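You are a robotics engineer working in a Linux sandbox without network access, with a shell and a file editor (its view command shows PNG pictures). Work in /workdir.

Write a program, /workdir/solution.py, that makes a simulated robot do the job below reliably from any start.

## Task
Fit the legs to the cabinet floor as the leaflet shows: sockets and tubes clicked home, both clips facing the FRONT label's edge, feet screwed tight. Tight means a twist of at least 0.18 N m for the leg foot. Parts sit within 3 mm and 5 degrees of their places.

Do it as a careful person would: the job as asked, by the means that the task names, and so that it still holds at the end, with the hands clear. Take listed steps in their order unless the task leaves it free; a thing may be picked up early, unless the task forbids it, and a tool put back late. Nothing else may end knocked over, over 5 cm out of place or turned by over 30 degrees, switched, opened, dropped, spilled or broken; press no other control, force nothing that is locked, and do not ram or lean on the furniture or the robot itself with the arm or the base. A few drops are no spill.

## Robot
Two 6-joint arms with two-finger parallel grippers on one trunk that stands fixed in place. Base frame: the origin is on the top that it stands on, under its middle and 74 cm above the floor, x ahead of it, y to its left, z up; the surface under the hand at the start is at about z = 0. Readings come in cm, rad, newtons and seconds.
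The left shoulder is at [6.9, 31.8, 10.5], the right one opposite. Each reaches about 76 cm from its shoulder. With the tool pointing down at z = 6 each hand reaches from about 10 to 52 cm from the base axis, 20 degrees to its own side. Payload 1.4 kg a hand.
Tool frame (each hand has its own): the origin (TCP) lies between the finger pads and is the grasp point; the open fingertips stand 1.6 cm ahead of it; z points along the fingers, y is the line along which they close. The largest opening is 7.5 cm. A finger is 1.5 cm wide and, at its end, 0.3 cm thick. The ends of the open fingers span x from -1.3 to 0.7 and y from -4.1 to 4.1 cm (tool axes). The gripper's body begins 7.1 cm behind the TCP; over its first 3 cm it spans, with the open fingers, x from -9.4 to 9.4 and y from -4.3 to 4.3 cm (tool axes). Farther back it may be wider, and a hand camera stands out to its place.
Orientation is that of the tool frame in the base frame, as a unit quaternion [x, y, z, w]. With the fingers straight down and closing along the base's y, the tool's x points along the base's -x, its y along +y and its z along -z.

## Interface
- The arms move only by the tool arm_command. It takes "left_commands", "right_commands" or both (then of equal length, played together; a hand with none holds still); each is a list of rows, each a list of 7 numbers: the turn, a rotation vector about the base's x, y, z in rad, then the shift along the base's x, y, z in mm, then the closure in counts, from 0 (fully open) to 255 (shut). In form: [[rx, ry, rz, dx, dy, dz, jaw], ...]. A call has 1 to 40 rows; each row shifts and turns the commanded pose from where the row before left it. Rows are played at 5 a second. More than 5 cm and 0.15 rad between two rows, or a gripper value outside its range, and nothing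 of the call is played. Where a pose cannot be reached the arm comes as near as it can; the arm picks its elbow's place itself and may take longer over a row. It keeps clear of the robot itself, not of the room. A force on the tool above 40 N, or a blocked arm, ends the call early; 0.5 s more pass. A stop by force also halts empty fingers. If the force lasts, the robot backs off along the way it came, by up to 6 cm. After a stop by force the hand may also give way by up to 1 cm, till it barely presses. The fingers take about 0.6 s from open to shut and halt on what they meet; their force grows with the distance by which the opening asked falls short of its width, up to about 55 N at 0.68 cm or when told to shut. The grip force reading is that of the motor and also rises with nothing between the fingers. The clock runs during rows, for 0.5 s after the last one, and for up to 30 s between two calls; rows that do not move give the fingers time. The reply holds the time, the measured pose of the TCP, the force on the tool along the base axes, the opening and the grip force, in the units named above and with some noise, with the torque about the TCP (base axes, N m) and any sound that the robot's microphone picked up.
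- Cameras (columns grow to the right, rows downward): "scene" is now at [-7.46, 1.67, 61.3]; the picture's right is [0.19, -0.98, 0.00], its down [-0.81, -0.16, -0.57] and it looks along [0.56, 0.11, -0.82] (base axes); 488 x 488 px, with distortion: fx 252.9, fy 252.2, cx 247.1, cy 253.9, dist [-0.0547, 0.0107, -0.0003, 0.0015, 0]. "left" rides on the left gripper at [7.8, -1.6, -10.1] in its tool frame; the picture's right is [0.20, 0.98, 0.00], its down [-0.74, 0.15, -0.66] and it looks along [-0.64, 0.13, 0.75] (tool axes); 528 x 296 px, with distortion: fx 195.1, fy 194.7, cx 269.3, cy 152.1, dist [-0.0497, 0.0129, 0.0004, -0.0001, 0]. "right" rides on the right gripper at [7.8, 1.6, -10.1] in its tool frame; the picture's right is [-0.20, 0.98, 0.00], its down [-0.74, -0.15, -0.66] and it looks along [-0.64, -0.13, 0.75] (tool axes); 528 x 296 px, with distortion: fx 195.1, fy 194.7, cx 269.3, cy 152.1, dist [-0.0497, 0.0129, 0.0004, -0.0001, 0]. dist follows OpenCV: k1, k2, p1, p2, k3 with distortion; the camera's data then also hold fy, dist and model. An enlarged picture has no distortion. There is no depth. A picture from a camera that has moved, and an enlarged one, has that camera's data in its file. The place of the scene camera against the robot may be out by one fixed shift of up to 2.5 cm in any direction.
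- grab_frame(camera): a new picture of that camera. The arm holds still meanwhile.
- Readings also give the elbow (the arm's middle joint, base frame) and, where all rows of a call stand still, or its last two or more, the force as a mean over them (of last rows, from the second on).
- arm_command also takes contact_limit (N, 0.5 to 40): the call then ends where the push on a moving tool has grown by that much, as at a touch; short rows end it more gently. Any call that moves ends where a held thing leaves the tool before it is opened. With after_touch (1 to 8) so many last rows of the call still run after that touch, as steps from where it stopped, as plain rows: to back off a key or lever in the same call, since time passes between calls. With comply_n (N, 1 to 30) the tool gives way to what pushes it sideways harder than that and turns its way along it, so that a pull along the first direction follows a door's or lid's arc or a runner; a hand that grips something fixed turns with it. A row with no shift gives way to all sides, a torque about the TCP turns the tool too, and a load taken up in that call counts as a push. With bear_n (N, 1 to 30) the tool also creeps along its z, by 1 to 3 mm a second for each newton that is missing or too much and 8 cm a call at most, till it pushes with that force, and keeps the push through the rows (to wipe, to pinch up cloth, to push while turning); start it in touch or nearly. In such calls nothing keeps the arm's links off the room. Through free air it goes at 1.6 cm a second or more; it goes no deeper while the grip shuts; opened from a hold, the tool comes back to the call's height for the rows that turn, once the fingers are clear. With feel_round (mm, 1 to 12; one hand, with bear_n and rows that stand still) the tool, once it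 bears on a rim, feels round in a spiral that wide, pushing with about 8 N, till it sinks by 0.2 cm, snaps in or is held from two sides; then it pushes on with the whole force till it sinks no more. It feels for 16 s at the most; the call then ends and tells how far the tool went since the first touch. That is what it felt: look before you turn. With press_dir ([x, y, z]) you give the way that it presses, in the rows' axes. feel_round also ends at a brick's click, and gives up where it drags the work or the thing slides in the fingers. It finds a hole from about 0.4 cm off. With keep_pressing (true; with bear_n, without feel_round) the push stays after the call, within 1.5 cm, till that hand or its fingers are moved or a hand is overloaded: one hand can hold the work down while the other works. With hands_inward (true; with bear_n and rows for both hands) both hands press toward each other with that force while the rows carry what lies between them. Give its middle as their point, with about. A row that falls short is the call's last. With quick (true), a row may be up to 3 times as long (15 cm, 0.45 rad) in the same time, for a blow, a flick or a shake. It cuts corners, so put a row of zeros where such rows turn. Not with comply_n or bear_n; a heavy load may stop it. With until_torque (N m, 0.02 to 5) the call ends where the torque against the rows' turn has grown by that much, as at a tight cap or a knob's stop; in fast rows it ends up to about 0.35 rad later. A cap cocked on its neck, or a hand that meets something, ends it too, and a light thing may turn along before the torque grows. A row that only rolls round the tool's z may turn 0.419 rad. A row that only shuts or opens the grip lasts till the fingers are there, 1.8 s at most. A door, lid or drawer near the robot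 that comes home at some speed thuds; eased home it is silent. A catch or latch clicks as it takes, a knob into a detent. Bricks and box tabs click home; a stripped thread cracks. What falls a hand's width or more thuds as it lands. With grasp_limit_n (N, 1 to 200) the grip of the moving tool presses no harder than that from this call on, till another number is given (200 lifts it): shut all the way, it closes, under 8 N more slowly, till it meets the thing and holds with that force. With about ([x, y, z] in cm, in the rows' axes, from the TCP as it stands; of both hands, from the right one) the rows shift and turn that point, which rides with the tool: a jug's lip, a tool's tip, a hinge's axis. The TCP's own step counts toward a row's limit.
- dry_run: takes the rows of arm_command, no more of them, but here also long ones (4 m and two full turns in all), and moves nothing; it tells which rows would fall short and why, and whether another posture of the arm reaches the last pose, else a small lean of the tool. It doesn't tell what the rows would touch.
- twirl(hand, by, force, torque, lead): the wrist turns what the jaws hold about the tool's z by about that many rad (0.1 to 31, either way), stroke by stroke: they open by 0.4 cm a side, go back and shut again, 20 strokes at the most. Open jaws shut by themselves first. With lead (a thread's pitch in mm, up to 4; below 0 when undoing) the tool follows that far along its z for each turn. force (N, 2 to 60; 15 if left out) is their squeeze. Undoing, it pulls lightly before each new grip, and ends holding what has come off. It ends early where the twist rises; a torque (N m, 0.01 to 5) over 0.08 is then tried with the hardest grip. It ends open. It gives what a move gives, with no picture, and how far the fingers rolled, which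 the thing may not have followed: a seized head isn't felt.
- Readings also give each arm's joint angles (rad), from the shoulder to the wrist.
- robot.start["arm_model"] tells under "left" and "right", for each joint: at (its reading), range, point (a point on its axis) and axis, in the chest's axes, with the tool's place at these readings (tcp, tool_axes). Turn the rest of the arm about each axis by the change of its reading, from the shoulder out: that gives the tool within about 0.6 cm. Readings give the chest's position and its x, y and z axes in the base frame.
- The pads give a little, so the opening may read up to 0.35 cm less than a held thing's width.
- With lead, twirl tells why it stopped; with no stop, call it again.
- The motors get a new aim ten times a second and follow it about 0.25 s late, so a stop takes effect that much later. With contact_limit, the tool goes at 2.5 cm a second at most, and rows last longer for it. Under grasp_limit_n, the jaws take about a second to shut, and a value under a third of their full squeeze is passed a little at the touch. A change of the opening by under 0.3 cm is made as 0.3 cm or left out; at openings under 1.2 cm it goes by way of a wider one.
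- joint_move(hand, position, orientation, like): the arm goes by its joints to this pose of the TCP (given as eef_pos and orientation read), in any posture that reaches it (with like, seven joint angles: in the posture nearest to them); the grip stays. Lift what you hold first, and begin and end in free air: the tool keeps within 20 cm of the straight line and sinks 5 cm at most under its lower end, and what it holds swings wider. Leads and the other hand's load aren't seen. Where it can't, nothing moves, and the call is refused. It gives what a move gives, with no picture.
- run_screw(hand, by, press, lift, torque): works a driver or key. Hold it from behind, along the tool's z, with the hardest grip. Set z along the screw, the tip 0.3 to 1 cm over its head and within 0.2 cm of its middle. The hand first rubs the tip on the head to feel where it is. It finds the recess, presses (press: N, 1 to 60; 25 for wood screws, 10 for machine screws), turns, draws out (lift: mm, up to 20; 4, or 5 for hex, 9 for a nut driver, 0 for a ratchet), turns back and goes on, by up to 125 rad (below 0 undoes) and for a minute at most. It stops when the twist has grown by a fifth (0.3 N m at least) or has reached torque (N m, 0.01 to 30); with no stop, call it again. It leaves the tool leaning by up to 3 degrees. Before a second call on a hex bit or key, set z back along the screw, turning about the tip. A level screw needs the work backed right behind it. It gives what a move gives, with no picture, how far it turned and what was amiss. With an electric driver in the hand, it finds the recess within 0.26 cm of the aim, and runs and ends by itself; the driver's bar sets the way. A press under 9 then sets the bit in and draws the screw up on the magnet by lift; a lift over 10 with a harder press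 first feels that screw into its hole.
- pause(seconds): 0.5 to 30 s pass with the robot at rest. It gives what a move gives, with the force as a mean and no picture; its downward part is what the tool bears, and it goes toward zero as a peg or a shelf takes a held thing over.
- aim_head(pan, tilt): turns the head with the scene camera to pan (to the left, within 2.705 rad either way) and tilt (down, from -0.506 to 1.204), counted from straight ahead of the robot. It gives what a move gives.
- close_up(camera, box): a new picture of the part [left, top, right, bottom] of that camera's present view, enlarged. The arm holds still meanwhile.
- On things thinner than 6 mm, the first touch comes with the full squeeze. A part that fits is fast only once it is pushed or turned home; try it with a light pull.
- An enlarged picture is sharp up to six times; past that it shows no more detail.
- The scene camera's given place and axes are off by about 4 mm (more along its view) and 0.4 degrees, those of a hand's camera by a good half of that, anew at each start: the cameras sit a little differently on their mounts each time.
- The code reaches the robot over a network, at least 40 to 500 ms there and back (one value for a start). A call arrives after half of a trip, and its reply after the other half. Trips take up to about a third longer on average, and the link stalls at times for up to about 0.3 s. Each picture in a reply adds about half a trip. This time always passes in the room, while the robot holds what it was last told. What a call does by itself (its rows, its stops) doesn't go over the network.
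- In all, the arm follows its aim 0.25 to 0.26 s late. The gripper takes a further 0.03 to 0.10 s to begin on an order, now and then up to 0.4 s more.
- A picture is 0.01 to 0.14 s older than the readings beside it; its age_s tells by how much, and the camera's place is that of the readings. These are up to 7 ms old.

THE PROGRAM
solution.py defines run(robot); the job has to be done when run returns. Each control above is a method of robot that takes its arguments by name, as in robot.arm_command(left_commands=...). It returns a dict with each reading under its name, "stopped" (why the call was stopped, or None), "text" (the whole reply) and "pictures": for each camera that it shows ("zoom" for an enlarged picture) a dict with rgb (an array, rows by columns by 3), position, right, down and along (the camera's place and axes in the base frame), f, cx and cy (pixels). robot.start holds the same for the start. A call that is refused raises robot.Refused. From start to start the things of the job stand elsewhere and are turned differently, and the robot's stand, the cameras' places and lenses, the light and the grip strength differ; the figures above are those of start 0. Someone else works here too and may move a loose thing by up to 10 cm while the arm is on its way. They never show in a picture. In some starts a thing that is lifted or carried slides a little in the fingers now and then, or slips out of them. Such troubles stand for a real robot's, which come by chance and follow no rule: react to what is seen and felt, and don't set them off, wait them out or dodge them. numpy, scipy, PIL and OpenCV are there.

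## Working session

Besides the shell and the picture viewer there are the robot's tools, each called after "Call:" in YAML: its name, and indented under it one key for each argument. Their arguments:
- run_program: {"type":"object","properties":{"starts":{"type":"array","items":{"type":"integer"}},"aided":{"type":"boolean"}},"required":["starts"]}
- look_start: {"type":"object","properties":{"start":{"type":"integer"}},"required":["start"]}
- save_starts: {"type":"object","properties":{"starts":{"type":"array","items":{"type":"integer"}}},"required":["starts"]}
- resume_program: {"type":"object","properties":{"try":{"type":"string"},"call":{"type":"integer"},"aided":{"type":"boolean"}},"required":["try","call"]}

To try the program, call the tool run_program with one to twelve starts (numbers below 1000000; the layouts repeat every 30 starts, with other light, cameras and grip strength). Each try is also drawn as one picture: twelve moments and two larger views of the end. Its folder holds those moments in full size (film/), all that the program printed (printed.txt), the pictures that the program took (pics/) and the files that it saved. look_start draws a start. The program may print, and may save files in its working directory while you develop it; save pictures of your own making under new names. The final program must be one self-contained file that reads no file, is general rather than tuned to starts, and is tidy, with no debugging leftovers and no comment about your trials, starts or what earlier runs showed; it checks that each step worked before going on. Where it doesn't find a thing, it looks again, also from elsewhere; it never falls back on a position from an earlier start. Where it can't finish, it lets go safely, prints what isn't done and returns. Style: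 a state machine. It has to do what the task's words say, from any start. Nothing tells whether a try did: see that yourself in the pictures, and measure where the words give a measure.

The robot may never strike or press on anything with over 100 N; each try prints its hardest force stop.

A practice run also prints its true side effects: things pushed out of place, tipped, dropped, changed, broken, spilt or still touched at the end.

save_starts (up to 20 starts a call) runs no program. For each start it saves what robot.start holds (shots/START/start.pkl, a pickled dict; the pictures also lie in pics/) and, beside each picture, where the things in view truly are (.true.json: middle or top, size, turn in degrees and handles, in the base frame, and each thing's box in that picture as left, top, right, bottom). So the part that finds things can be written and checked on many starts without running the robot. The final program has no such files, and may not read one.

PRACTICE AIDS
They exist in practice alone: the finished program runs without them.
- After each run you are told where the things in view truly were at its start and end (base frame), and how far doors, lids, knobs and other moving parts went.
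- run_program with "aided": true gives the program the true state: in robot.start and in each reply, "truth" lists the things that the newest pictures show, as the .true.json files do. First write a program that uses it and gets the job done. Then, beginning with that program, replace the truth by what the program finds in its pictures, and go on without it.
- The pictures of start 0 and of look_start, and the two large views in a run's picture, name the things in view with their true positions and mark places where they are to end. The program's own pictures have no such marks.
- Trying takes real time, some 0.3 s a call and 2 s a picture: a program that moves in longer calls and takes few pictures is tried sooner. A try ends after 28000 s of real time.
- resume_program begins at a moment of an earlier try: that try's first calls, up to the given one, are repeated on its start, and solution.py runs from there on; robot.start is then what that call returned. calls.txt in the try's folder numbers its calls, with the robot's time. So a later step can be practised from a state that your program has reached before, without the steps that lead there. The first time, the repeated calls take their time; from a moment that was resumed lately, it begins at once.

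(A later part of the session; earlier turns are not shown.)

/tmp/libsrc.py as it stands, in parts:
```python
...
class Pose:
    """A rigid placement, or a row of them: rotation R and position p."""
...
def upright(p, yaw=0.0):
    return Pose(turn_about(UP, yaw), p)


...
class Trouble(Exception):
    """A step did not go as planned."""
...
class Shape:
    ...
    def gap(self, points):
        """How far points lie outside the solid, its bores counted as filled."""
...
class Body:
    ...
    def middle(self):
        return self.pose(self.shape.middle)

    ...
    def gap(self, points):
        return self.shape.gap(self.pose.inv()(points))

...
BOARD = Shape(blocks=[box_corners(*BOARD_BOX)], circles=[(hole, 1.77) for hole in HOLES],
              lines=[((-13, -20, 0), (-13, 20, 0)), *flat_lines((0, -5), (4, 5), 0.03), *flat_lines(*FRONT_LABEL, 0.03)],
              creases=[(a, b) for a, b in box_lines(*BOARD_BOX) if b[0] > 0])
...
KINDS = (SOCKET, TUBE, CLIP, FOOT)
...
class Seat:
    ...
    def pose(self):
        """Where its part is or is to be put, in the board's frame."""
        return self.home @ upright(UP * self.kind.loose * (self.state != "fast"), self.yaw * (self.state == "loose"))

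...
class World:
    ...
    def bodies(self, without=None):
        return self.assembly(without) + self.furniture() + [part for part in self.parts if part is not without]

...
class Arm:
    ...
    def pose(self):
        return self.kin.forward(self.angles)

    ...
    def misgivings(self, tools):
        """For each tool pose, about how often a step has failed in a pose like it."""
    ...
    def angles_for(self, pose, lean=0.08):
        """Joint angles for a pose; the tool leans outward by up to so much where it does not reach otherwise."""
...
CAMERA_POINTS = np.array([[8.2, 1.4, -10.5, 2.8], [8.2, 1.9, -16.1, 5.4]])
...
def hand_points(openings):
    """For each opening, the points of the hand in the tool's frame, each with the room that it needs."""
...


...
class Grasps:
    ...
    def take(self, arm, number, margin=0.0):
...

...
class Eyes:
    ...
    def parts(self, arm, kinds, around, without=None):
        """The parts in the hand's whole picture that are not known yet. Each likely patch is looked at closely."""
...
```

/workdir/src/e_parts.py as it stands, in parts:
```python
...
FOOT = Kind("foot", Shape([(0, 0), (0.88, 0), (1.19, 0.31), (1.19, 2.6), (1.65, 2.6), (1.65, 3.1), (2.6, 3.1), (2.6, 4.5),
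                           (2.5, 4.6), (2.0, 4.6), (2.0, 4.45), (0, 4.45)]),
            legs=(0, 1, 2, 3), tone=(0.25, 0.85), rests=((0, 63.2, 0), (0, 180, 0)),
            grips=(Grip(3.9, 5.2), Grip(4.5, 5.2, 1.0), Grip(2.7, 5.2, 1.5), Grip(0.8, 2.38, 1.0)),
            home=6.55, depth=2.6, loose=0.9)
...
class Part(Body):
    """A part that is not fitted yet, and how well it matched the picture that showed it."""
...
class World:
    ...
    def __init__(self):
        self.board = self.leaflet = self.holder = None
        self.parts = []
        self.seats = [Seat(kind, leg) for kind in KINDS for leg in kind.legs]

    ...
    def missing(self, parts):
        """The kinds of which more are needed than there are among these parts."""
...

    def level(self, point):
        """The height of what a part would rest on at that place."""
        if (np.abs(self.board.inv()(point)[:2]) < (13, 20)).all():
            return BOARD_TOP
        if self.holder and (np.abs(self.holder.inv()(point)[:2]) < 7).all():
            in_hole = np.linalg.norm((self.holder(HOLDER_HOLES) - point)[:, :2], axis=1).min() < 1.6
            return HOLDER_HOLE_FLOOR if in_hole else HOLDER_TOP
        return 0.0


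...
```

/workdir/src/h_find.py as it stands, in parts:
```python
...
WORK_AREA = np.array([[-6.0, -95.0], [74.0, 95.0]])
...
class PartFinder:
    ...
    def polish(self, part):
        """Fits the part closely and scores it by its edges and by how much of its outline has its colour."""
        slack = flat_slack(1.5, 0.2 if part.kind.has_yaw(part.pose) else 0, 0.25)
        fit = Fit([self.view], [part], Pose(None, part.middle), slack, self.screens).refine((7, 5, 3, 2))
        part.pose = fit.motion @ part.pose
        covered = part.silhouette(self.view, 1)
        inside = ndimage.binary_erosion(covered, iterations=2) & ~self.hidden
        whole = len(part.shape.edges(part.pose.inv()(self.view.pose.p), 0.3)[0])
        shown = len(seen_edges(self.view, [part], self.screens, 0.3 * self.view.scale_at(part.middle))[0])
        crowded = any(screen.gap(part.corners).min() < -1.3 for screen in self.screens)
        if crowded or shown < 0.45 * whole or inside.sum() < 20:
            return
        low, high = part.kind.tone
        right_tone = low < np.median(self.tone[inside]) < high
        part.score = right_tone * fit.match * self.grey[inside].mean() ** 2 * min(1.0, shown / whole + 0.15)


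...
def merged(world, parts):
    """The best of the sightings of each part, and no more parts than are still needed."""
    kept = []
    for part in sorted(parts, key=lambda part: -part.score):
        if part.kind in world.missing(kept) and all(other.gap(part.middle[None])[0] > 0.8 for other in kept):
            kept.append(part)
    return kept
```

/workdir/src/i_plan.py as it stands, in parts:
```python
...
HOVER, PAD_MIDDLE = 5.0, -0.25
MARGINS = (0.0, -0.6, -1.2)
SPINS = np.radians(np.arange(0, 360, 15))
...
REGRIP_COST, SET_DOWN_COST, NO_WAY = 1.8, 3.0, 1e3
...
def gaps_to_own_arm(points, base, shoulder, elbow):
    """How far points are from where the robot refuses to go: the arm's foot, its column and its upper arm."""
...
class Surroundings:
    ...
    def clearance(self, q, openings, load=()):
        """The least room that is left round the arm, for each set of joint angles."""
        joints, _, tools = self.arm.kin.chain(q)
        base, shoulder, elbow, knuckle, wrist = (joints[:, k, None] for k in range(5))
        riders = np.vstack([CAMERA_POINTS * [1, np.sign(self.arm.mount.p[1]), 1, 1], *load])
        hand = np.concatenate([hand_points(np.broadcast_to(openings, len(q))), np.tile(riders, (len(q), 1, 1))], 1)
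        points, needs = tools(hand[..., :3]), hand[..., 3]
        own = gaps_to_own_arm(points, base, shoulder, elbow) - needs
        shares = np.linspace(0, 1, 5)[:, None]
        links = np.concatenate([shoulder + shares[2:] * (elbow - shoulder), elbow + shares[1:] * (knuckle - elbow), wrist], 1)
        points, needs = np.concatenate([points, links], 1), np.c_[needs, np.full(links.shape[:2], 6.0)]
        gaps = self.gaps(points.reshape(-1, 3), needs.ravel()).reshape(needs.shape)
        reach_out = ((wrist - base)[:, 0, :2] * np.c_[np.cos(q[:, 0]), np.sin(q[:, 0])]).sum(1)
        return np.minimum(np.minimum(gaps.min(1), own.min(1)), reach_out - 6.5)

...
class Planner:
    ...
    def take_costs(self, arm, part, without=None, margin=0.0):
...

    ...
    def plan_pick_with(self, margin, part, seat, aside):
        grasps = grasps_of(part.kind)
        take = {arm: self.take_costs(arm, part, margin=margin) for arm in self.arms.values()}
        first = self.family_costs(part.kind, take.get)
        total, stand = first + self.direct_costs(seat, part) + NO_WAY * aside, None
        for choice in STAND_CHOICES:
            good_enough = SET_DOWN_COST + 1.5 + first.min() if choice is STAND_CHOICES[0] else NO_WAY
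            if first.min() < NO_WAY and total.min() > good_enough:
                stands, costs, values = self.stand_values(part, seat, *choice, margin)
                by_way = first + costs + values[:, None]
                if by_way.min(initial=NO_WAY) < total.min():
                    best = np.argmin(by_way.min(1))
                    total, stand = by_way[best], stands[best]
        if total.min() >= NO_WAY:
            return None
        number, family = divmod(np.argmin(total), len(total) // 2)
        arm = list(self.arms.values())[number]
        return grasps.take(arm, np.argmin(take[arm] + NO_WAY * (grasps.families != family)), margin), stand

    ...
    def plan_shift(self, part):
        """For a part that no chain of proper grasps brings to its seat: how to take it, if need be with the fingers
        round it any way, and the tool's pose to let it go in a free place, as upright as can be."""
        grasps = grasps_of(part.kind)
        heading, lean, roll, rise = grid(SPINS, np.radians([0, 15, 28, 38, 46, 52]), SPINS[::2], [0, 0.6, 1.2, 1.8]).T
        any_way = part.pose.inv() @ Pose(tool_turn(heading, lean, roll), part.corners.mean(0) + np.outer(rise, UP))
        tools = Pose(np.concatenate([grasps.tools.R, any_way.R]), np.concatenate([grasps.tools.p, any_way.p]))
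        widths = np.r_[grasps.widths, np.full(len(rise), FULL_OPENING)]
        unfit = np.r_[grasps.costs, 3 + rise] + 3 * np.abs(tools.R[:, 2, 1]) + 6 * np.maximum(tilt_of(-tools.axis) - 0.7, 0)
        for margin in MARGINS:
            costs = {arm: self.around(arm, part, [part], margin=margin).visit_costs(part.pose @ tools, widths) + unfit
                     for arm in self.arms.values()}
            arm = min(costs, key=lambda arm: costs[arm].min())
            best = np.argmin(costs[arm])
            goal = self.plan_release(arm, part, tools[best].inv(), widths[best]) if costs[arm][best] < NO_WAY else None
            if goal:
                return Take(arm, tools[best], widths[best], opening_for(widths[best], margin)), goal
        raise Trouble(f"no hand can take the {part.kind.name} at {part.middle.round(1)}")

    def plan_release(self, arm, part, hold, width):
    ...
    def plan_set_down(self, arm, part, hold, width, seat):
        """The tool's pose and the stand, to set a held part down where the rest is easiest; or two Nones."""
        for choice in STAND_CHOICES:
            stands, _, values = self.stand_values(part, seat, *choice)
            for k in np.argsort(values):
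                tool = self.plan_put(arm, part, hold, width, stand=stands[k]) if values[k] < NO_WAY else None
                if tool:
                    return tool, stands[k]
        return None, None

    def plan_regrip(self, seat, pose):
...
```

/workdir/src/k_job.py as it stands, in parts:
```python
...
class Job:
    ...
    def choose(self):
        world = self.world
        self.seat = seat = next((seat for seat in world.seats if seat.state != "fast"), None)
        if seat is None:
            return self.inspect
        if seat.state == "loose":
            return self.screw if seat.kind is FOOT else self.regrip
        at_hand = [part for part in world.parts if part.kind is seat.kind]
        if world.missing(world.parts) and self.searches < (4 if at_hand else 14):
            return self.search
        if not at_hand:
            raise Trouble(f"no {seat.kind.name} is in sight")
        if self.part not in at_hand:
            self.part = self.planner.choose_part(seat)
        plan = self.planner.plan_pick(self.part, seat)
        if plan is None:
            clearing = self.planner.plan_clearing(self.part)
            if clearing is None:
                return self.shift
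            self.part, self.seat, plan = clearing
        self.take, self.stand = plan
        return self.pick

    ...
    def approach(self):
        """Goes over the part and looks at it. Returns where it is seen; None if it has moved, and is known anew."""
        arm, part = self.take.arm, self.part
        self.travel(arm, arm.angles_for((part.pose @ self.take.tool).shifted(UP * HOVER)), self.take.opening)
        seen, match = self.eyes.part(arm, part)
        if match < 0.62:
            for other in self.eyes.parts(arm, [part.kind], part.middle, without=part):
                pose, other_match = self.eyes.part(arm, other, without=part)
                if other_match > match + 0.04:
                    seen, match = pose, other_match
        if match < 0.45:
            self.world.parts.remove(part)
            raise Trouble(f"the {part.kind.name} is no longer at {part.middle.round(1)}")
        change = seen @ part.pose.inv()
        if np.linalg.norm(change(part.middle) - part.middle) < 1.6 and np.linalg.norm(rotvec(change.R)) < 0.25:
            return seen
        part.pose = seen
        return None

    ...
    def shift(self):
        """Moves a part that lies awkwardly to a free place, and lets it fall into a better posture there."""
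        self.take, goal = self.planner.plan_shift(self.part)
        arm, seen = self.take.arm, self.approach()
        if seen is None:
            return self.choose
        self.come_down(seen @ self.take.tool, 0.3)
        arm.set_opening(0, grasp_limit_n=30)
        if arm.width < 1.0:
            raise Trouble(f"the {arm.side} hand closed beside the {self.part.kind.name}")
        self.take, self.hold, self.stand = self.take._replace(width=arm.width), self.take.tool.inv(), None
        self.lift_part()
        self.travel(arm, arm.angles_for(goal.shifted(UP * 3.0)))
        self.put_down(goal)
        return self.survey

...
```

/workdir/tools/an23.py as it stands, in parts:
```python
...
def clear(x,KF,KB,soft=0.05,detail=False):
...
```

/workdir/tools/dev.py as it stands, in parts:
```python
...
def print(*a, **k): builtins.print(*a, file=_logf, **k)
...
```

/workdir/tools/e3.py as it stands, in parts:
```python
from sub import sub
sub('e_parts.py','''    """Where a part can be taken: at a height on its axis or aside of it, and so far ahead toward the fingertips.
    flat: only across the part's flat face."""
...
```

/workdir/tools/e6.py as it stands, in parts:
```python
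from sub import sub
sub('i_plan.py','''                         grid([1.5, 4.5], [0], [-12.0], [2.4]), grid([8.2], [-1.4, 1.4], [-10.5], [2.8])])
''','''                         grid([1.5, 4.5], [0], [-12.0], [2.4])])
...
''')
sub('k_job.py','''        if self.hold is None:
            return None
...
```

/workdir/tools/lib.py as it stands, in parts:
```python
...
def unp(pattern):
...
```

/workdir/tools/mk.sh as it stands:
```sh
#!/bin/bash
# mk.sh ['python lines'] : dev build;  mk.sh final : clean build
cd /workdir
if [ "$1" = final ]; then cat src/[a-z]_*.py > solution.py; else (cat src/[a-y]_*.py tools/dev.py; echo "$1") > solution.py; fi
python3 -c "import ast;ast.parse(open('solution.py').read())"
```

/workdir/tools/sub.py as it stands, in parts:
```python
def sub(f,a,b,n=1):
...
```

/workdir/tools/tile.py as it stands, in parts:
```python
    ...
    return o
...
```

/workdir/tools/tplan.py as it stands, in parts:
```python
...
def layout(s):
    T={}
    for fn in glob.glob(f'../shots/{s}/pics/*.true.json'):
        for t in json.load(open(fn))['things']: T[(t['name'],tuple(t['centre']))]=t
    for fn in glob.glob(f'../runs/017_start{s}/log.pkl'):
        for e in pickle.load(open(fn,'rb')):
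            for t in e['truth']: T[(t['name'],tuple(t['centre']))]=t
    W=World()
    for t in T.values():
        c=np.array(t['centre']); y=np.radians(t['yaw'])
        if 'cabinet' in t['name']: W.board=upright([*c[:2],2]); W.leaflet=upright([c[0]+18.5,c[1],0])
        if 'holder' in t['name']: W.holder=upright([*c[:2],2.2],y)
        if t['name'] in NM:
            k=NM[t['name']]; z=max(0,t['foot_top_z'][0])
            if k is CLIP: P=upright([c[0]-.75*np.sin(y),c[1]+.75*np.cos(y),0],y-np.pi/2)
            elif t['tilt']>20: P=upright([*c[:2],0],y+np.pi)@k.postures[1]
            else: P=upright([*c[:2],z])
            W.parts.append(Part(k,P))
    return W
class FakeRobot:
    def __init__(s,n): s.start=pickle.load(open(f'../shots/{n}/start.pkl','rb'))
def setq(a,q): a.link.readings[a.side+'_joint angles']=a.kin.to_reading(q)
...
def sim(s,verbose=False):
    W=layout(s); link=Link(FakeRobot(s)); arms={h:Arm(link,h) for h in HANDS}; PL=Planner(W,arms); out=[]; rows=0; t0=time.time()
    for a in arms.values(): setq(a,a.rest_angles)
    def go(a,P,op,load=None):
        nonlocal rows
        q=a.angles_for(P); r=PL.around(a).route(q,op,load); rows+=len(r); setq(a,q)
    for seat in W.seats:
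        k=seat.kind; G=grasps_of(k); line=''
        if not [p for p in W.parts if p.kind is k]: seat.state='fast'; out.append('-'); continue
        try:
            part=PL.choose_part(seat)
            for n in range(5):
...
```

```bash
cd /workdir/tools && cat > e7.py <<'E'
from sub import sub
sub('i_plan.py','MARGINS = (0.0, -0.6, -1.2)','MARGINS = (0.0, -0.3, -0.7, -1.2)')
sub('i_plan.py','own = gaps_to_own_arm(points, base, shoulder, elbow) - needs\n','own = gaps_to_own_arm(points, base, shoulder, elbow) - needs + 0.8 * (self.margin < 0)\n')
sub('i_plan.py','''        take = {arm: self.take_costs(arm, part, margin=margin) for arm in self.arms.values()}
''','''        take = {arm: self.take_costs(arm, part, margin=margin) + NO_WAY * (arm.misgivings(part.pose @ grasps.tools) > 1.8 - 3 * margin)
                for arm in self.arms.values()}
''')
sub('e_parts.py','''        self.parts = []
        self.seats''','''        self.parts, self.dismissed = [], []
        self.seats''')
sub('e_parts.py','''    def level(self, point):''','''    def dismiss(self, part):
        """Drops a sighting that has led nowhere, so that the part is sought elsewhere first."""
        self.parts.remove(part)
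        self.dismissed.append(part)

    def level(self, point):''')
sub('h_find.py','''    kept = []
    for part in sorted(parts, key=lambda part: -part.score):
        if part.kind in world.missing(kept) and all(other.gap(part.middle[None])[0] > 0.8 for other in kept):
''','''    kept = []
    for part in sorted(parts, key=lambda part: -part.score):
        rivals = kept + [other for other in world.dismissed if other.kind is part.kind and other.score + 0.08 > part.score]
        if part.kind in world.missing(kept) and all(other.gap(part.middle[None])[0] > 0.8 for other in rivals):
''')
sub('h_find.py','if crowded or shown < 0.45 * whole or inside.sum() < 20:','if crowded or shown < 0.45 * whole or inside.sum() < 20 or part.middle[0] > WORK_AREA[1, 0] - 6:')
sub('k_job.py','''            self.world.parts.remove(part)
            raise Trouble(f"the {part.kind.name} is no longer at''','''            self.world.dismiss(part)
            raise Trouble(f"the {part.kind.name} is no longer at''')
sub('k_job.py','''        if not at_hand:
            raise''','''        if not at_hand:
            world.dismissed.clear()
            raise''')
sub('k_job.py','''        self.take, goal = self.planner.plan_shift(self.part)
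''','''        self.take, goal = self.planner.plan_shift(self.part)
        if goal is None:
            self.world.dismiss(self.part)
            raise Trouble(f"no hand can take the {self.part.kind.name} at {self.part.middle.round(1)}")
''')
sub('i_plan.py','''        raise Trouble(f"no hand can take the {part.kind.name} at {part.middle.round(1)}")
''','''        return None, None
''')
sub('i_plan.py','''and the tool's pose to let it go in a free place, as upright as can be."""''','''and the tool's pose to let it go in a free place, as upright as can be; or two Nones."""''')
sub('tplan.py' if 0 else '../tools/tplan.py','def go(a,P,op,load=None):','def go(a,P,op,load=()):')
sub('../tools/tplan.py','''    for a in arms.values(): setq(a,a.rest_angles)
''','''    for a in arms.values(): setq(a,a.rest_angles); a.mount=Pose(None,[7.8,1.6*(1 if a.side=='right' else -1),-10.1])
''')
sub('../tools/tplan.py','''    return W
''','''    if s==9: W.parts.append(Part(FOOT,upright([13.7,-38.9,0])))
    return W
''')
E
python3 e7.py && (python3 tplan.py 0 1 2 3 4 5 6 7 8 9 > /tmp/p0.txt 2>&1 & python3 tplan.py 10 11 12 13 14 15 16 17 18 19 > /tmp/p1.txt 2>&1; wait); cat /tmp/p0.txt /tmp/p1.txt | grep -c '@'; grep -B4 '!!\|Error' /tmp/p0.txt /tmp/p1.txt; grep -A4 '^\(9\|13\|10\) ' /tmp/p0.txt /tmp/p1.txt -h; grep -h rows /tmp/p0.txt /tmp/p1.txt | awk '{printf "%s %s %s; ", $1,$(NF-2),$NF}'
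```

```text
26
9 [ 32. -14.] 23s rows 451
     L10/10>10 | L0/0>0 | R10/10>10 | R20/20>20
     R20/20>20 | R10/10>10 | R10/10>10 | R10/10>10
     L10/10>10 | L20/20>20@30,-12 R0/0>0
     R28/28>28 sL18:2.0 | R20/20>20 sL0:4.1 | R10/10>10 sR0:4.1 | R10/10>10 sR0:4.3
--
10 [32. -9.] 61s rows 588
     L10/10>10 | L0/0>0 | R10/10>10 | R36/36>36 reR0
     R90/6>6@27,-15 L44/40>44 reL10 | R10/10>10 | R10/10>10 | R75/9>9@33,-3 R36/48>36 reR10
     L10/10>10 | L28/28>28@36,-12 R0/0>0
     R28/28>28 sL12:2.3 | R20/20>20 sL0:4.2 | R10/10>10 sR0:4.2 | R60/14>3@25,-13 R28/35>28 sR0:4.3
--
13 [32. 21.] 23s rows 438
     L0/0>0 | L0/0>0 | L10/10>10 | L0/0>0
     L10/10>10 | L10/10>10 | L120/36>36@21,51 L44/40>44 reL10 | L10/10>10
     L0/0>0 | L10/10>10
     L52/52>52 sL0:4.1 | L20/20>20 sL0:4.3 | R36/36>36 sL12:2.5 | R20/20>20 sL0:4.2
0 22s 453; 1 23s 463; 2 19s 484; 3 32s 545; 4 40s 525; 5 30s 486; 6 22s 474; 7 23s 418; 8 23s 446; 9 23s 451; 10 61s 588; 11 22s 446; 12 24s 463; 13 23s 438; 14 21s 443; 15 23s 513; 16 20s 484; 17 23s 469; 18 24s 485; 19 26s 447; 
```

```bash
cd /workdir/tools && grep -n -A8 '^\[398\].*PICK' ../runs/041_start76/log.txt | cut -c1-250;  grep -n -A7 '^\[360\].*PICK' ../runs/040_start46/log.txt | cut -c1-250; cat > t36.py <<'E'
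from lib import *
for f in ('041_start76/s0398.pkl','041_start76/s0432.pkl','040_start46/s0360.pkl'):
    name,j=unp(f); a=j.take.arm; part=j.part; T=part.pose@j.take.tool; q=a.angles_for(T)
    print(f,name,'q',q.round(2),'tcp',T.p,'z',T.axis,'y',T.R[:,1],'open',j.take.opening,'in part',j.take.tool.p,part.pose.axis)
    H=np.vstack([hand_points([j.take.opening])[0],CAMERA_POINTS*[1,np.sign(a.mount.p[1]),1,1]]); P=T(H[:,:3])
    for b in j.world.bodies():
        g=b.gap(P); k=np.argmin(g-H[:,3])
        if g[k]-H[k,3]<1: print('   ',([x.name for x in KINDS if x.shape is b.shape] or ['board' if b.shape is BOARD else 'other'])[0],b.middle.round(1),'gap %.2f'%g[k],H[k].round(1))
E
python3 t36.py
```

```text
197:[398] t=716 PICK right the front right tube at [ 24.  -18.    4.1] tilt 84 grasp 36 w3.4 tool 48 stand None
198-     part m0.80 n276 [-1.5  3.3 -1.1  0.2  0.3  0.9] (1) f048
199-      ~ resync after follow 6 401 [ 0.   -0.01 -0.    0.04  0.02  0.01]
200-     settle [ 0.8 -4.4  9.9 -1.4 -0.8  0. ]
201-     settle [ 1.4 -5.8 13.3 -2.8 -1.5  0.7]
202-Setback: the right hand did not get down to the tube
203-[407] t=730 RECOVER 
204-      truth [('floor', 27.0, -19.0, 1.1, 0), ('clip', 35.5, 9.9, 0.9, 0), ('clip', 49.1, 12.2, 0.9, 0), ('socket', 35.0, -33.5, 3.0, 0), ('tube', 35.0, -4.5, 6.8, 0), ('foot', 51.7, -49.2, 2.3, 0), ('socket', 19.5, -33.5, 3.0, 0), ('tube', 19.5, 
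205-[409] t=733 SURVEY 
216:[360] t=581 PICK right the front right tube at [ 24.  -18.    4.1] tilt 84 grasp 36 w3.4 tool 48 stand None
217-     part m0.79 n271 [ 2.  13.5 -0.5  0.2  0.3  0.9] (1) f069
218-     settle [ 0.4 -1.5  7.4 -1.1 -0.7  0.3]
219-     settle [-0.2 -4.   9.1 -2.2 -0.6  0.4]
220-Setback: the right hand did not get down to the tube
221-[368] t=593 RECOVER 
222-      truth [('floor', 27.0, -19.0, 1.1, 0), ('clip', 35.5, 9.9, 0.9, 0), ('clip', 49.1, 12.2, 0.9, 0), ('socket', 19.5, -33.5, 3.0, 0), ('tube', 35.0, -33.5, 6.8, 0), ('foot', 51.7, -49.2, 2.3, 0), ('socket', 19.5, -4.5, 3.0, 0), ('tube', 23.4, 
223-[370] t=596 SURVEY 
041_start76/s0398.pkl pick q [ 1.44  0.14  2.43  0.97  0.76 -1.01] tcp [ 21.906 -16.791   4.588] z [ 0.644 -0.372 -0.669] y [-0.5   -0.866  0.   ] open 5.9 in part [-0.202  0.     6.853] [-0.861  0.497  0.105]
    board [ 28.1 -18.9   1.1] gap 1.14 [-9.4 -4.4 -7.1  1.1]
    tube [ 24.  -18.    4.1] gap 1.25 [-0.8  3.  -0.7  0.5]
041_start76/s0432.pkl pick q [ 1.44  0.14  2.43  0.97  0.76 -1.02] tcp [ 21.983 -16.71    4.557] z [ 0.646 -0.368 -0.669] y [-0.495 -0.869  0.   ] open 5.9 in part [-0.202  0.     6.853] [-0.864  0.492  0.105]
    board [ 28.1 -18.9   1.1] gap 1.15 [-9.4 -4.4 -7.1  1.1]
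    tube [ 24.1 -17.9   4.1] gap 1.25 [-0.8 -3.  -0.7  0.5]
040_start46/s0360.pkl pick q [ 1.44  0.14  2.43  0.97  0.76 -1.01] tcp [ 21.906 -16.791   4.588] z [ 0.644 -0.372 -0.669] y [-0.5   -0.866  0.   ] open 5.9 in part [-0.202  0.     6.853] [-0.861  0.497  0.105]
    board [ 28.1 -19.    1.1] gap 1.15 [-9.4 -4.4 -7.1  1.1]
    tube [ 24.  -18.    4.1] gap 1.25 [-0.8  3.  -0.7  0.5]
```

```bash
cd /workdir && cat > solution.py <<'E'
import numpy as np, cv2, math
def run(robot):
    s = robot.start; print(s['right_eef_pos'], s['right_ft_force'], s['right_moment'], s['right_joint angles'])
    robot.aim_head(pan=math.atan2(-14, 26), tilt=1.15)
    p = robot.grab_frame(camera='scene')['pictures']['scene']
    d = np.array([18, -13, 4]) - p['position']; z = d @ p['along']; u = p['cx'] + p['f'] * (d @ p['right']) / z; v = p['cy'] + p['f'] * (d @ p['down']) / z
    a = robot.close_up(camera='scene', box=[u - 65, v - 65, u + 65, v + 65])['pictures']['zoom']['rgb']
    b = robot.grab_frame(camera='right')['pictures']['right']['rgb']
    g = lambda x: (255 * (x[..., ::-1] / 255.) ** .6).astype(np.uint8)
    cv2.imwrite('a.png', g(a)); cv2.imwrite('b.png', g(b))
E
sed -n 400,409p runs/041_start76/calls.txt | cut -c1-200
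```

```text
400 720.2 s close_up
401 723.3 s arm_command
402 724.3 s joint_move
403 725.5 s arm_command
404 726.6 s arm_command
405 727.7 s arm_command
406 728.8 s arm_command
407 729.9 s arm_command
408 731.0 s arm_command
409 733.1 s arm_command
```

Call:
resume_program:
  try: "041_start76"
  call: 407
  aided: true

```text
start 76: the program ran to its end; ended at 733 s after 4 calls; force stops 0; side effects: cab floor is still touched; picture: runs/043_start76/film.png
truly, at the start (base frame, cm): cabinet floor middle [27.0, -19.0, 1.1], turned -90.0 degrees; toe kick clip middle [35.5, 9.9, 0.9], turned -68.0 degrees; toe kick clip middle [49.1, 12.2, 0.9], turned 179.0 degrees; leg socket middle [13.7, 11.6, 1.9], turned -77.0 degrees; leg tube middle [15.8, -45.5, 4.4], turned -110.0 degrees; leg foot middle [51.7, -49.2, 2.3], turned -85.0 degrees; leg socket middle [18.5, 22.4, 1.9], turned -90.0 degrees; leg tube middle [22.9, -46.1, 4.4], turned -94.0 degrees; leg foot middle [17.5, -66.3, 2.3], turned 80.0 degrees; leg socket middle [24.0, 8.2, 1.9], turned -70.0 degrees; leg tube middle [32.9, -46.8, 2.1], turned 140.0 degrees; leg foot middle [50.5, -58.5, 2.3], turned 15.0 degrees; leg socket middle [29.7, 18.8, 1.9], turned -108.0 degrees; leg tube middle [41.7, -49.2, 4.4], turned -104.0 degrees; foot holder middle [29.5, -58.5, 1.1], turned -90.0 degrees; leg leaflet middle [54.0, -18.3, 13.3], turned -91.0 degrees
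truly, at the end (base frame, cm): cabinet floor middle [27.0, -19.0, 1.1], turned -90.0 degrees; toe kick clip middle [35.5, 9.9, 0.9], turned -68.0 degrees; toe kick clip middle [49.1, 12.2, 0.9], turned 179.0 degrees; leg socket middle [35.0, -33.5, 3.0], turned -167.0 degrees; leg tube middle [35.0, -4.5, 6.8], turned -51.0 degrees; leg foot middle [51.7, -49.2, 2.3], turned -85.0 degrees; leg socket middle [19.5, -33.5, 3.0], turned 179.0 degrees; leg tube middle [19.5, -4.5, 6.8], turned 12.0 degrees; leg foot middle [17.5, -66.3, 2.3], turned 80.0 degrees; leg socket middle [19.5, -4.5, 3.0], turned -77.0 degrees; leg tube middle [22.9, -18.0, 4.1], turned -115.0 degrees; leg foot middle [50.5, -58.5, 2.3], turned 15.0 degrees; leg socket middle [35.0, -4.5, 3.0], turned -123.0 degrees; leg tube middle [35.0, -33.5, 6.8], turned -90.0 degrees; leg foot middle [40.8, -71.5, 2.3], turned 51.0 degrees; leg leaflet middle [54.0, -18.3, 13.3], turned -91.0 degrees
[21.91, -17.31, 6.21] [-8.0, -1.5, 29.9] [2.29, 2.57, 0.84] [1.473, 0.124, 0.0, 2.436, 1.066, 2.374, -1.044]
```

```bash
cd /workdir && python3 -c "
import cv2,numpy as np,glob
a=cv2.imread('runs/043_start76/a.png'); b=cv2.imread('runs/043_start76/b.png'); print(a.shape,b.shape, glob.glob('runs/043_start76/film/*'))
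f=cv2.imread('runs/043_start76/film.png'); print(f.shape)
cv2.imwrite('/tmp/v.png',np.hstack([cv2.resize(a,(500,500)),cv2.resize(b,(890,500))]))"
```

```text
(488, 488, 3) (296, 528, 3) ['runs/043_start76/film/06_230s.png', 'runs/043_start76/film/02_52s.png', 'runs/043_start76/film/08_388s.png', 'runs/043_start76/film/07_299s.png', 'runs/043_start76/film/03_76s.png', 'runs/043_start76/film/05_162s.png', 'runs/043_start76/film/10_627s.png', 'runs/043_start76/film/00_0s.png', 'runs/043_start76/film/01_23s.png', 'runs/043_start76/film/04_129s.png', 'runs/043_start76/film/09_507s.png', 'runs/043_start76/film/11_733s.png']
(1000, 1280, 3)
```

View /tmp/v.png

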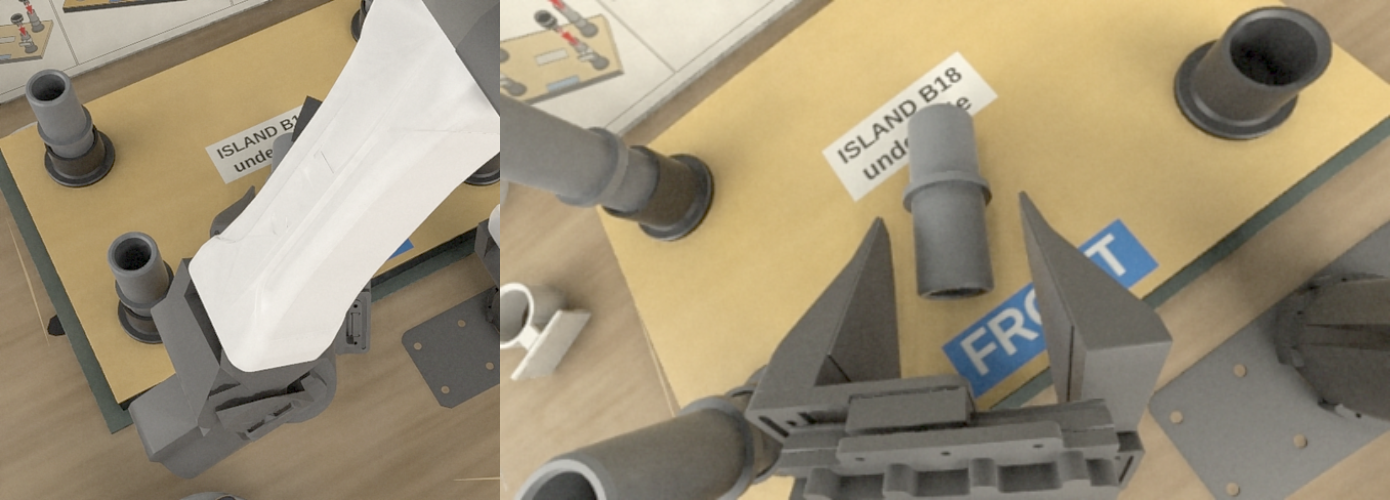

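```bash
cd /workdir && python3 -c "
import cv2,numpy as np,glob
f=cv2.imread('runs/043_start76/film.png'); cv2.imwrite('/tmp/v.png',f[520:])
print(cv2.imread('runs/043_start76/film/11_733s.png').shape)"; ls runs/043_start76
```

```text
(400, 640, 3)
a.png
b.png
calls.txt
film
film.png
pics
printed.txt
solution.py
```

View /tmp/v.png

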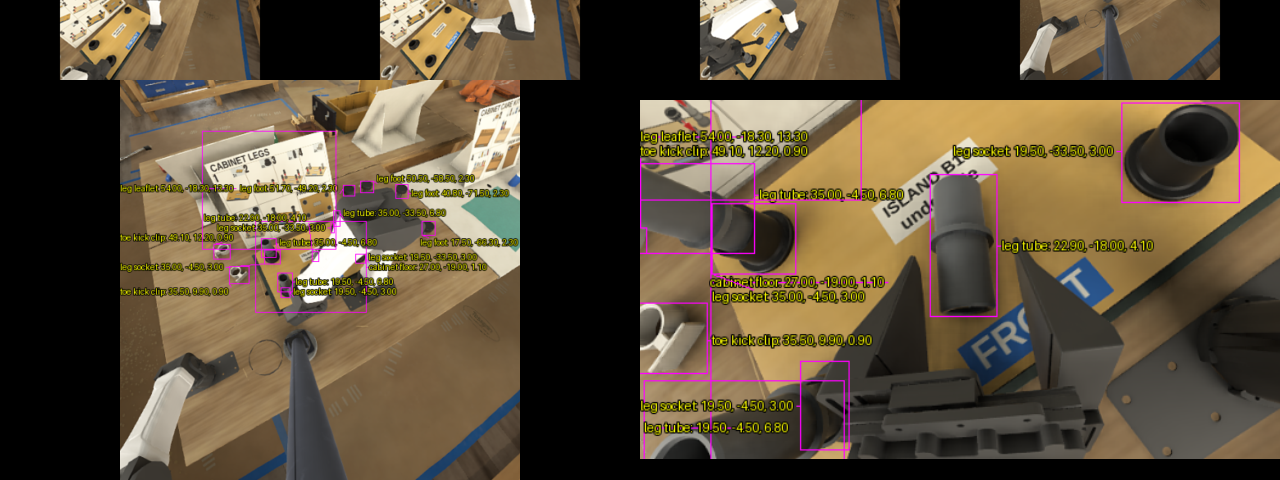

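```bash
cd /workdir && grep -h -A5 -E 'PICK.*tool (4[3-9]|5[0-9])' runs/03[5-9]*/log.txt runs/04[01]*/log.txt | grep -E 'PICK|settle' | awk '/PICK/{if(l)print l; l=$0; sub(/.*PICK /,"",l); sub(/the .* (tube|foot|socket|clip) at/,"&",l); sub(/stand.*/,"",l); next}{s=$0; sub(/ *settle/,"",s); l=l s} END{print l}' | cut -c1-190 | sed 's/the \(back\|front\) \(left\|right\) //' | grep -v 'foot at.*tilt 0' | head -40
```

```text
left clip at [48.  19.5  0.9] tilt 0 grasp 44 w5.9 tool 44  [-1.   0.   1.8  0.2  0.2 -0. ] [-1.5  0.1 -0.3  0.1  0.  -0. ]
right tube at [15.1  5.6  2.1] tilt 84 grasp 36 w3.4 tool 50  [-0.1 -2.3  0.2 -0.3  0.2  0. ] [-0.4 -1.2 -0.3 -0.2  0.2  0. ]
left clip at [56.7 48.3  0.9] tilt 0 grasp 44 w4.4 tool 44  [ 0.2 -0.7  0.9 -0.1 -0.   0. ] [ 0.7 -1.5 -1.1 -0.   0.  -0.2]
left clip at [57.1  9.7  0.9] tilt 0 grasp 44 w4.4 tool 44  [-0.3 -2.2  0.1 -0.2 -0.1 -0.3] [ 0.   0.9 -0.2 -0.1  0.   0. ]
left clip at [45.  21.6  0.9] tilt 0 grasp 44 w5.9 tool 44  [ 1.5 -0.   2.1  0.1 -0.9 -0.4] [ 0.5  0.1 -1.4  0.2 -0.1  0.1]
right tube at [15.1  5.5  2.1] tilt 84 grasp 36 w3.4 tool 50  [-0.8 -2.2 -0.5 -0.4  0.3 -0.2] [-0.8 -0.7  1.2  0.4  0.   0. ]
left clip at [45.  21.5  0.9] tilt 0 grasp 44 w5.9 tool 44  [-1.2  0.1 -1.5 -0.1  0.1 -0.1] [-0.1 -0.6  1.1 -0.1 -0.1 -0.1]
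left clip at [47.9 19.3  0.9] tilt 0 grasp 44 w5.9 tool 44  [-0.4  0.8  2.5  0.2  0.2  0. ] [ 0.3 -0.1 -1.1 -0.1 -0.1 -0.1]
right foot at [ 62.9 -55.9   2.1] tilt 63 grasp 20 w5.2 tool 43  [ 0.5  0.2  0.5  0.  -0.1 -0. ] [ 2.5 -0.6  3.1 -0.2 -0.5  0. ]
right tube at [ 24.  -18.    4.1] tilt 84 grasp 36 w3.4 tool 48  [ 0.4 -1.5  7.4 -1.1 -0.7  0.3] [-0.2 -4.   9.1 -2.2 -0.6  0.4]
right tube at [15.1  5.5  2.1] tilt 84 grasp 36 w3.4 tool 50  [ 0.8 -1.3 -0.3 -0.4  0.1 -0.2] [-0.4 -0.5 -1.1 -0.3  0.1  0. ]
left socket at [26.1 23.7  1.8] tilt 0 grasp 44 w4.3 tool 44  [-1.9  0.4 -0.2  0.3  0.8 -0. ] [-0.2 -0.7  0.4 -0.1  0.1 -0. ]
left clip at [56.6 48.1  0.9] tilt 0 grasp 44 w4.4 tool 44  [-0.5  0.3  0.2  0.  -0.3 -0. ] [ 0.6  0.2  1.2 -0.5 -0.6 -0.3]
left clip at [30.  18.   4.9] tilt 90 grasp 44 w4.4 tool 46  [-0.9  0.3  0.5  0.1  0.5  0.2] [-0.4  0.1 -1.6  0.2  0.6 -0.1]
right tube at [ 24.  -18.    4.1] tilt 84 grasp 36 w3.4 tool 48  [ 0.8 -4.4  9.9 -1.4 -0.8  0. ] [ 1.4 -5.8 13.3 -2.8 -1.5  0.7]
right tube at [ 24.1 -17.9   4.1] tilt 84 grasp 36 w3.4 tool 48  [-0.4 -4.9  8.4 -1.6 -0.4  0.1] [-0.3 -6.4 12.  -2.6 -0.8  0.5]
right tube at [ 24.1 -17.9   4.1] tilt 84 grasp 36 w3.4 tool 48  [-1.5 -1.  -0.7 -0.7  0.6  0.2] [-0.1 -0.9 -0.9 -0.2 -0.2  0.2]
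left foot at [ 45.4 -15.7   2. ] tilt 63 grasp 20 w5.2 tool 43 
left foot at [ 45.4 -15.9   2. ] tilt 63 grasp 20 w5.2 tool 43 
left foot at [ 45.4 -15.6   2. ] tilt 63 grasp 20 w5.2 tool 43 
```

```bash
cd /workdir && tools/mk.sh "
def run(robot):
    u = _U(open('/workdir/runs/041_start76/s0407.pkl', 'rb')); u.robot = robot; name, job = u.load(); _J[0] = job; _N[0] = 407
    job.link.readings.update(robot.start); job.world.dismissed = []; job.recover(); a = job.arms['left']; job.take = None
    pr = builtins.print
    for heading, lean, roll, op in ((0.3,0.0,0,5.9),(0.3,0.7,0,5.9),(0.3,0.84,0,5.9),(0.3,0.98,0,5.9),(0.3,1.15,0,5.9),(0.3,0.84,0.2,7.5),(0.3,0.84,-0.2,7.5),(1.4,0.84,0,5.9),(-1.0,0.84,0,5.9)):
        T = Pose(tool_turn(heading, lean, roll), [36, 40, 0]); H = hand_points([op])[0][:, :3]; low = T(H)[:, 2]; T = T.shifted(-UP * low.min())
        try:
            job.travel(a, a.angles_for(T.shifted(UP * 5)), op); a.go_straight(T.shifted(UP * 2.5)); out = []
            for h in np.arange(2.1, -1.6, -0.4):
                a.step_to(T.shifted(UP * h)); g = a.pose(H)[:, 2].min(); out.append(round(float(g), 1))
                if g > h + 0.7: break
            F = np.array(a.read('ft_force')); M = np.array(a.read('moment'))
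            pr(heading, lean, roll, H[low.argmin()].round(1), out, F, M, a.angles.round(2))
            a.go_straight(T.shifted(UP * 5))
        except Trouble as e: pr(heading, lean, roll, e)
"
```

```text
(no output)
```

Call:
resume_program:
  try: "041_start76"
  call: 407
  aided: true

```text
start 76: the program ran to its end; ended at 877 s after 105 calls; force stops 4, the hardest at 55 N; side effects: none; picture: runs/044_start76/film.png
truly, at the start (base frame, cm): cabinet floor middle [27.0, -19.0, 1.1], turned -90.0 degrees; toe kick clip middle [35.5, 9.9, 0.9], turned -68.0 degrees; toe kick clip middle [49.1, 12.2, 0.9], turned 179.0 degrees; leg socket middle [13.7, 11.6, 1.9], turned -77.0 degrees; leg tube middle [15.8, -45.5, 4.4], turned -110.0 degrees; leg foot middle [51.7, -49.2, 2.3], turned -85.0 degrees; leg socket middle [18.5, 22.4, 1.9], turned -90.0 degrees; leg tube middle [22.9, -46.1, 4.4], turned -94.0 degrees; leg foot middle [17.5, -66.3, 2.3], turned 80.0 degrees; leg socket middle [24.0, 8.2, 1.9], turned -70.0 degrees; leg tube middle [32.9, -46.8, 2.1], turned 140.0 degrees; leg foot middle [50.5, -58.5, 2.3], turned 15.0 degrees; leg socket middle [29.7, 18.8, 1.9], turned -108.0 degrees; leg tube middle [41.7, -49.2, 4.4], turned -104.0 degrees; foot holder middle [29.5, -58.5, 1.1], turned -90.0 degrees; leg leaflet middle [54.0, -18.3, 13.3], turned -91.0 degrees
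truly, at the end (base frame, cm): cabinet floor middle [27.0, -19.0, 1.1], turned -90.0 degrees; toe kick clip middle [35.5, 9.9, 0.9], turned -68.0 degrees; toe kick clip middle [49.1, 12.2, 0.9], turned 179.0 degrees; leg socket middle [35.0, -33.5, 3.0], turned -167.0 degrees; leg tube middle [35.0, -4.5, 6.8], turned -51.0 degrees; leg foot middle [51.7, -49.2, 2.3], turned -85.0 degrees; leg socket middle [19.5, -33.5, 3.0], turned 179.0 degrees; leg tube middle [19.5, -4.5, 6.8], turned 12.0 degrees; leg foot middle [17.5, -66.3, 2.3], turned 80.0 degrees; leg socket middle [19.5, -4.5, 3.0], turned -77.0 degrees; leg tube middle [22.9, -18.0, 4.1], turned -115.0 degrees; leg foot middle [50.5, -58.5, 2.3], turned 15.0 degrees; leg socket middle [35.0, -4.5, 3.0], turned -123.0 degrees; leg tube middle [35.0, -33.5, 6.8], turned -90.0 degrees; leg foot middle [40.8, -71.5, 2.3], turned 51.0 degrees; foot holder middle [29.5, -58.5, 1.1], turned -90.0 degrees
0.3 0.0 0 [-0.5  3.   1.6] [2.2, 1.7, 1.3, 0.9, 0.5, 0.1, -0.3, -0.3, -0.3] [ 1.3  0.6 10.8] [-0.22 -0.01  0.06] [0.32 0.41 1.78 0.95 0.   0.02]
0.3 0.7 0 [0.6 3.  1.6] [1.9, 1.5, 1.1, 0.8, 0.4, 0.1, -0.3, -0.3, -0.4] [-9.8  1.1 21. ] [-0.47 -0.13 -0.41] [ 0.33 -0.13  2.55  0.02  0.02  0.02]
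0.3 0.84 0 the left arm was stopped: stopped in row 2 (left hand): the force on the tool passed its limit at 46 N (the readings are from after the stop); the commanded pose is now the measured one
0.3 0.98 0 the left arm was stopped: stopped in row 2 (left hand): the force on the tool passed its limit at 55 N (the readings are from after the stop); the commanded pose is now the measured one
0.3 1.15 0 the left arm was stopped: stopped in row 4 (left hand): the force on the tool passed its limit at 40 N (the readings are from after the stop); the commanded pose is now the measured one
0.3 0.84 0.2 [0.6 4.1 1.6] [1.9, 1.6, 1.3, 0.8, 0.4, 0.1, -0.3, -0.8, -1.2, -1.4] [ 1.9 -0.8  4.4] [0.07 0.12 0.  ] [ 0.37 -0.16  2.69 -0.23  0.05 -0.15]
0.3 0.84 -0.2 the left arm was stopped: stopped in row 2 (left hand): the force on the tool passed its limit at 47 N (the readings are from after the stop); the commanded pose is now the measured one
1.4 0.84 0 [0.6 3.  1.6] [2.0, 1.7, 1.2, 0.8, 0.3, 0.1, -0.1, -0.2, -0.3] [-1.7 -7.8 17.9] [0.03 0.51 0.36] [ 0.01  0.15  2.25  0.54 -0.84 -1.28]
-1.0 0.84 0 [0.6 3.  1.6] [2.0, 1.5, 1.2, 0.8, 0.4, -0.1, -0.3, -0.3, -0.3] [ 0.   2.6 11.5] [-0.1   0.28 -0.19] [0.63 0.29 2.07 0.85 0.85 1.65]
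```

```bash
cd /workdir && tools/mk.sh "
def run(robot):
    u = _U(open('/workdir/runs/041_start76/s0407.pkl', 'rb')); u.robot = robot; name, job = u.load(); _J[0] = job; _N[0] = 407
    job.link.readings.update(robot.start); job.world.dismissed = []; job.recover(); a = job.arms['left']; job.take = None
    pr = builtins.print
    for heading, lean, roll, op in ((2.0,0.0,0,5.9),(2.0,0.6,0,5.9),(2.0,0.72,0,5.9),(2.0,0.84,0,5.9),(2.0,0.98,0,5.9),(2.0,1.1,0,5.9),(2.0,0.84,0.2,7.5),(2.0,0.84,-0.2,7.5),(2.0,0.84,0,1.0),(-1.1,0.84,0,5.9)):
        T = Pose(tool_turn(heading, lean, roll + np.pi), [28, 40, 0]); H = hand_points([op])[0][:, :3]; low = T(H)[:, 2]; T = T.shifted(-UP * low.min())
        try:
            job.travel(a, a.angles_for(T.shifted(UP * 7)), op); a.go_straight(T.shifted(UP * 4)); out = []
            for h in np.arange(3.5, -1.6, -0.5):
                a.step_to(T.shifted(UP * h)); g = a.pose(H)[:, 2].min(); out.append(round(float(g), 1))
                if g > h + 0.6: break
            F = np.array(a.read('ft_force')); M = np.array(a.read('moment')); r = 100 * np.cross(F, M) / (F @ F); r += F * (-a.pose.p[2] - r[2]) / F[2]
            pr(heading, lean, roll, H[low.argmin()].round(1), out[-4:], F, (a.pose.R.T @ r).round(1), a.angles.round(2))
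            a.go_straight(T.shifted(UP * 7))
        except Trouble as e: pr(heading, lean, roll, str(e)[:90])
"
```

```text
(no output)
```

Call:
resume_program:
  try: "041_start76"
  call: 407
  aided: true

```text
start 76: the program ran to its end; ended at 885 s after 111 calls; force stops 0; side effects: none; picture: runs/045_start76/film.png
truly, at the start (base frame, cm): cabinet floor middle [27.0, -19.0, 1.1], turned -90.0 degrees; toe kick clip middle [35.5, 9.9, 0.9], turned -68.0 degrees; toe kick clip middle [49.1, 12.2, 0.9], turned 179.0 degrees; leg socket middle [13.7, 11.6, 1.9], turned -77.0 degrees; leg tube middle [15.8, -45.5, 4.4], turned -110.0 degrees; leg foot middle [51.7, -49.2, 2.3], turned -85.0 degrees; leg socket middle [18.5, 22.4, 1.9], turned -90.0 degrees; leg tube middle [22.9, -46.1, 4.4], turned -94.0 degrees; leg foot middle [17.5, -66.3, 2.3], turned 80.0 degrees; leg socket middle [24.0, 8.2, 1.9], turned -70.0 degrees; leg tube middle [32.9, -46.8, 2.1], turned 140.0 degrees; leg foot middle [50.5, -58.5, 2.3], turned 15.0 degrees; leg socket middle [29.7, 18.8, 1.9], turned -108.0 degrees; leg tube middle [41.7, -49.2, 4.4], turned -104.0 degrees; foot holder middle [29.5, -58.5, 1.1], turned -90.0 degrees; leg leaflet middle [54.0, -18.3, 13.3], turned -91.0 degrees
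truly, at the end (base frame, cm): cabinet floor middle [27.0, -19.0, 1.1], turned -90.0 degrees; toe kick clip middle [35.5, 9.9, 0.9], turned -68.0 degrees; toe kick clip middle [49.1, 12.2, 0.9], turned 179.0 degrees; leg socket middle [35.0, -33.5, 3.0], turned -167.0 degrees; leg tube middle [35.0, -4.5, 6.8], turned -51.0 degrees; leg foot middle [51.7, -49.2, 2.3], turned -85.0 degrees; leg socket middle [19.5, -33.5, 3.0], turned 179.0 degrees; leg tube middle [19.5, -4.5, 6.8], turned 12.0 degrees; leg foot middle [17.5, -66.3, 2.3], turned 80.0 degrees; leg socket middle [19.5, -4.5, 3.0], turned -77.0 degrees; leg tube middle [22.9, -18.0, 4.1], turned -115.0 degrees; leg foot middle [50.5, -58.5, 2.3], turned 15.0 degrees; leg socket middle [35.0, -4.5, 3.0], turned -123.0 degrees; leg tube middle [35.0, -33.5, 6.8], turned -90.0 degrees; leg foot middle [40.8, -71.5, 2.3], turned 51.0 degrees; foot holder middle [29.5, -58.5, 1.1], turned -90.0 degrees
2.0 0.0 0 [-0.5  3.   1.6] [0.5, 0.0, -0.3, -0.3] [ 4.8 -1.6 15.6] [ 0.9 -2.9  1.3] [0.25 0.01 2.28 0.86 0.   1.39]
2.0 0.6 0 [-0.5  3.   1.6] [0.5, 0.0, -0.0, -0.1] [ 2.2 -3.9 14.2] [-1.7 -1.9  0.6] [-0.08  0.33  2.18  0.97 -0.54  0.99]
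2.0 0.72 0 [-0.5  3.   1.6] [0.9, 0.5, 0.5, 0.4] [ 1.1 -0.5 15.5] [-9.8 -3.9 -6. ] [-0.11  0.4   2.13  1.04 -0.6   0.9 ]
2.0 0.84 0 [-9.4 -4.4 -7.1] [1.4, 1.0, 0.9, 1.0] [ 4.9 -0.4 15. ] [-10.   -4.   -6.3] [-0.14  0.46  2.08  1.14 -0.68  0.82]
2.0 0.98 0 [-9.4  4.4 -7.1] [1.4, 1.0, 0.8, 0.8] [ 1.7 -3.2 14.7] [-9.7 -2.5 -6.1] [-0.16  0.54  2.02  1.28 -0.76  0.69]
2.0 1.1 0 the left hand cannot reach [28.  40.  12.2]
2.0 0.84 0.2 [-9.4 -4.4 -7.1] [1.8, 1.3, 1.2, 1.2] [-0.4 -1.2 11.7] [-10.1  -3.4  -5.8] [-0.12  0.45  2.05  1.18 -0.69  0.63]
2.0 0.84 -0.2 [-9.4  4.4 -7.1] [1.3, 1.0, 1.0, 0.9] [-1.3 -0.8 14.9] [-9.1  5.2 -5.6] [-0.16  0.42  2.11  1.16 -0.69  0.99]
2.0 0.84 0 [-9.4 -4.4 -7.1] [1.5, 0.9, 0.9, 0.8] [ 2.4 -2.2 14.4] [-9.3 -2.2 -5.6] [-0.14  0.46  2.08  1.15 -0.68  0.81]
-1.1 0.84 0 [-9.4 -4.4 -7.1] [-0.1, -0.6, -0.9, -1.0] [-2.6  4.4  8.9] [-0.5  2.2  1.5] [ 1.    0.49  2.14  1.04  0.7  -0.85]
```

```bash
cd /workdir && tools/mk.sh "
def run(robot):
    u = _U(open('/workdir/runs/041_start76/s0407.pkl', 'rb')); u.robot = robot; name, job = u.load(); _J[0] = job; _N[0] = 407
    job.link.readings.update(robot.start); job.world.dismissed = []; job.recover(); a = job.arms['left']; job.take = None
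    ims = []; p = np.array([30., 22, 20]); eye = job.eyes.face(p).pose.p; d = unit(eye - p)
    for axis in (1, 0):
        z0 = unit(np.cross(d, UP)); best = None
        for s in (1, -1)[:1 + axis]:
            for ang in np.arange(0, 6.2, .1):
                z = turn_about(d, ang) @ z0; R = np.c_[np.cross(s * d, z), s * d, z] if axis else np.c_[-d, np.cross(z, -d), z]
                T = Pose(R, p - R @ [-4, 0, -6]); q, room = a.solve(T.R, T.p)
                c = min(room, .2) + .1 * abs(z @ z0) if job.around(a).clearance(q[None], 7.5)[0] > 1 else -9
                if best is None or c > best[0]: best = c, q
        builtins.print(best)
        job.travel(a, best[1], 7.5); v = job.eyes.zoom('scene', p, 12)
        im = cv2.resize((255 * (v.rgb[..., ::-1] / 255.) ** .55).astype(np.uint8), None, fx=1.4, fy=1.4)
        for P in box_lines((-9.4, -4.3, -10.1), (0.8, 4.3, -7.1)):
            uu = ((v.project(a.pose(np.array(P))) + .5) * 1.4).astype(int); cv2.line(im, tuple(uu[0].tolist()), tuple(uu[1].tolist()), (0, 0, 255))
        for x in ((v.project(a.pose(hand_points([7.5])[0][:2 * len(FINGER_POINTS), :3])) + .5) * 1.4).astype(int): cv2.circle(im, tuple(x.tolist()), 1, (0, 255, 0), -1)
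        ims.append(im)
    cv2.imwrite('a.png', np.hstack(ims))
"
```

```text
(no output)
```

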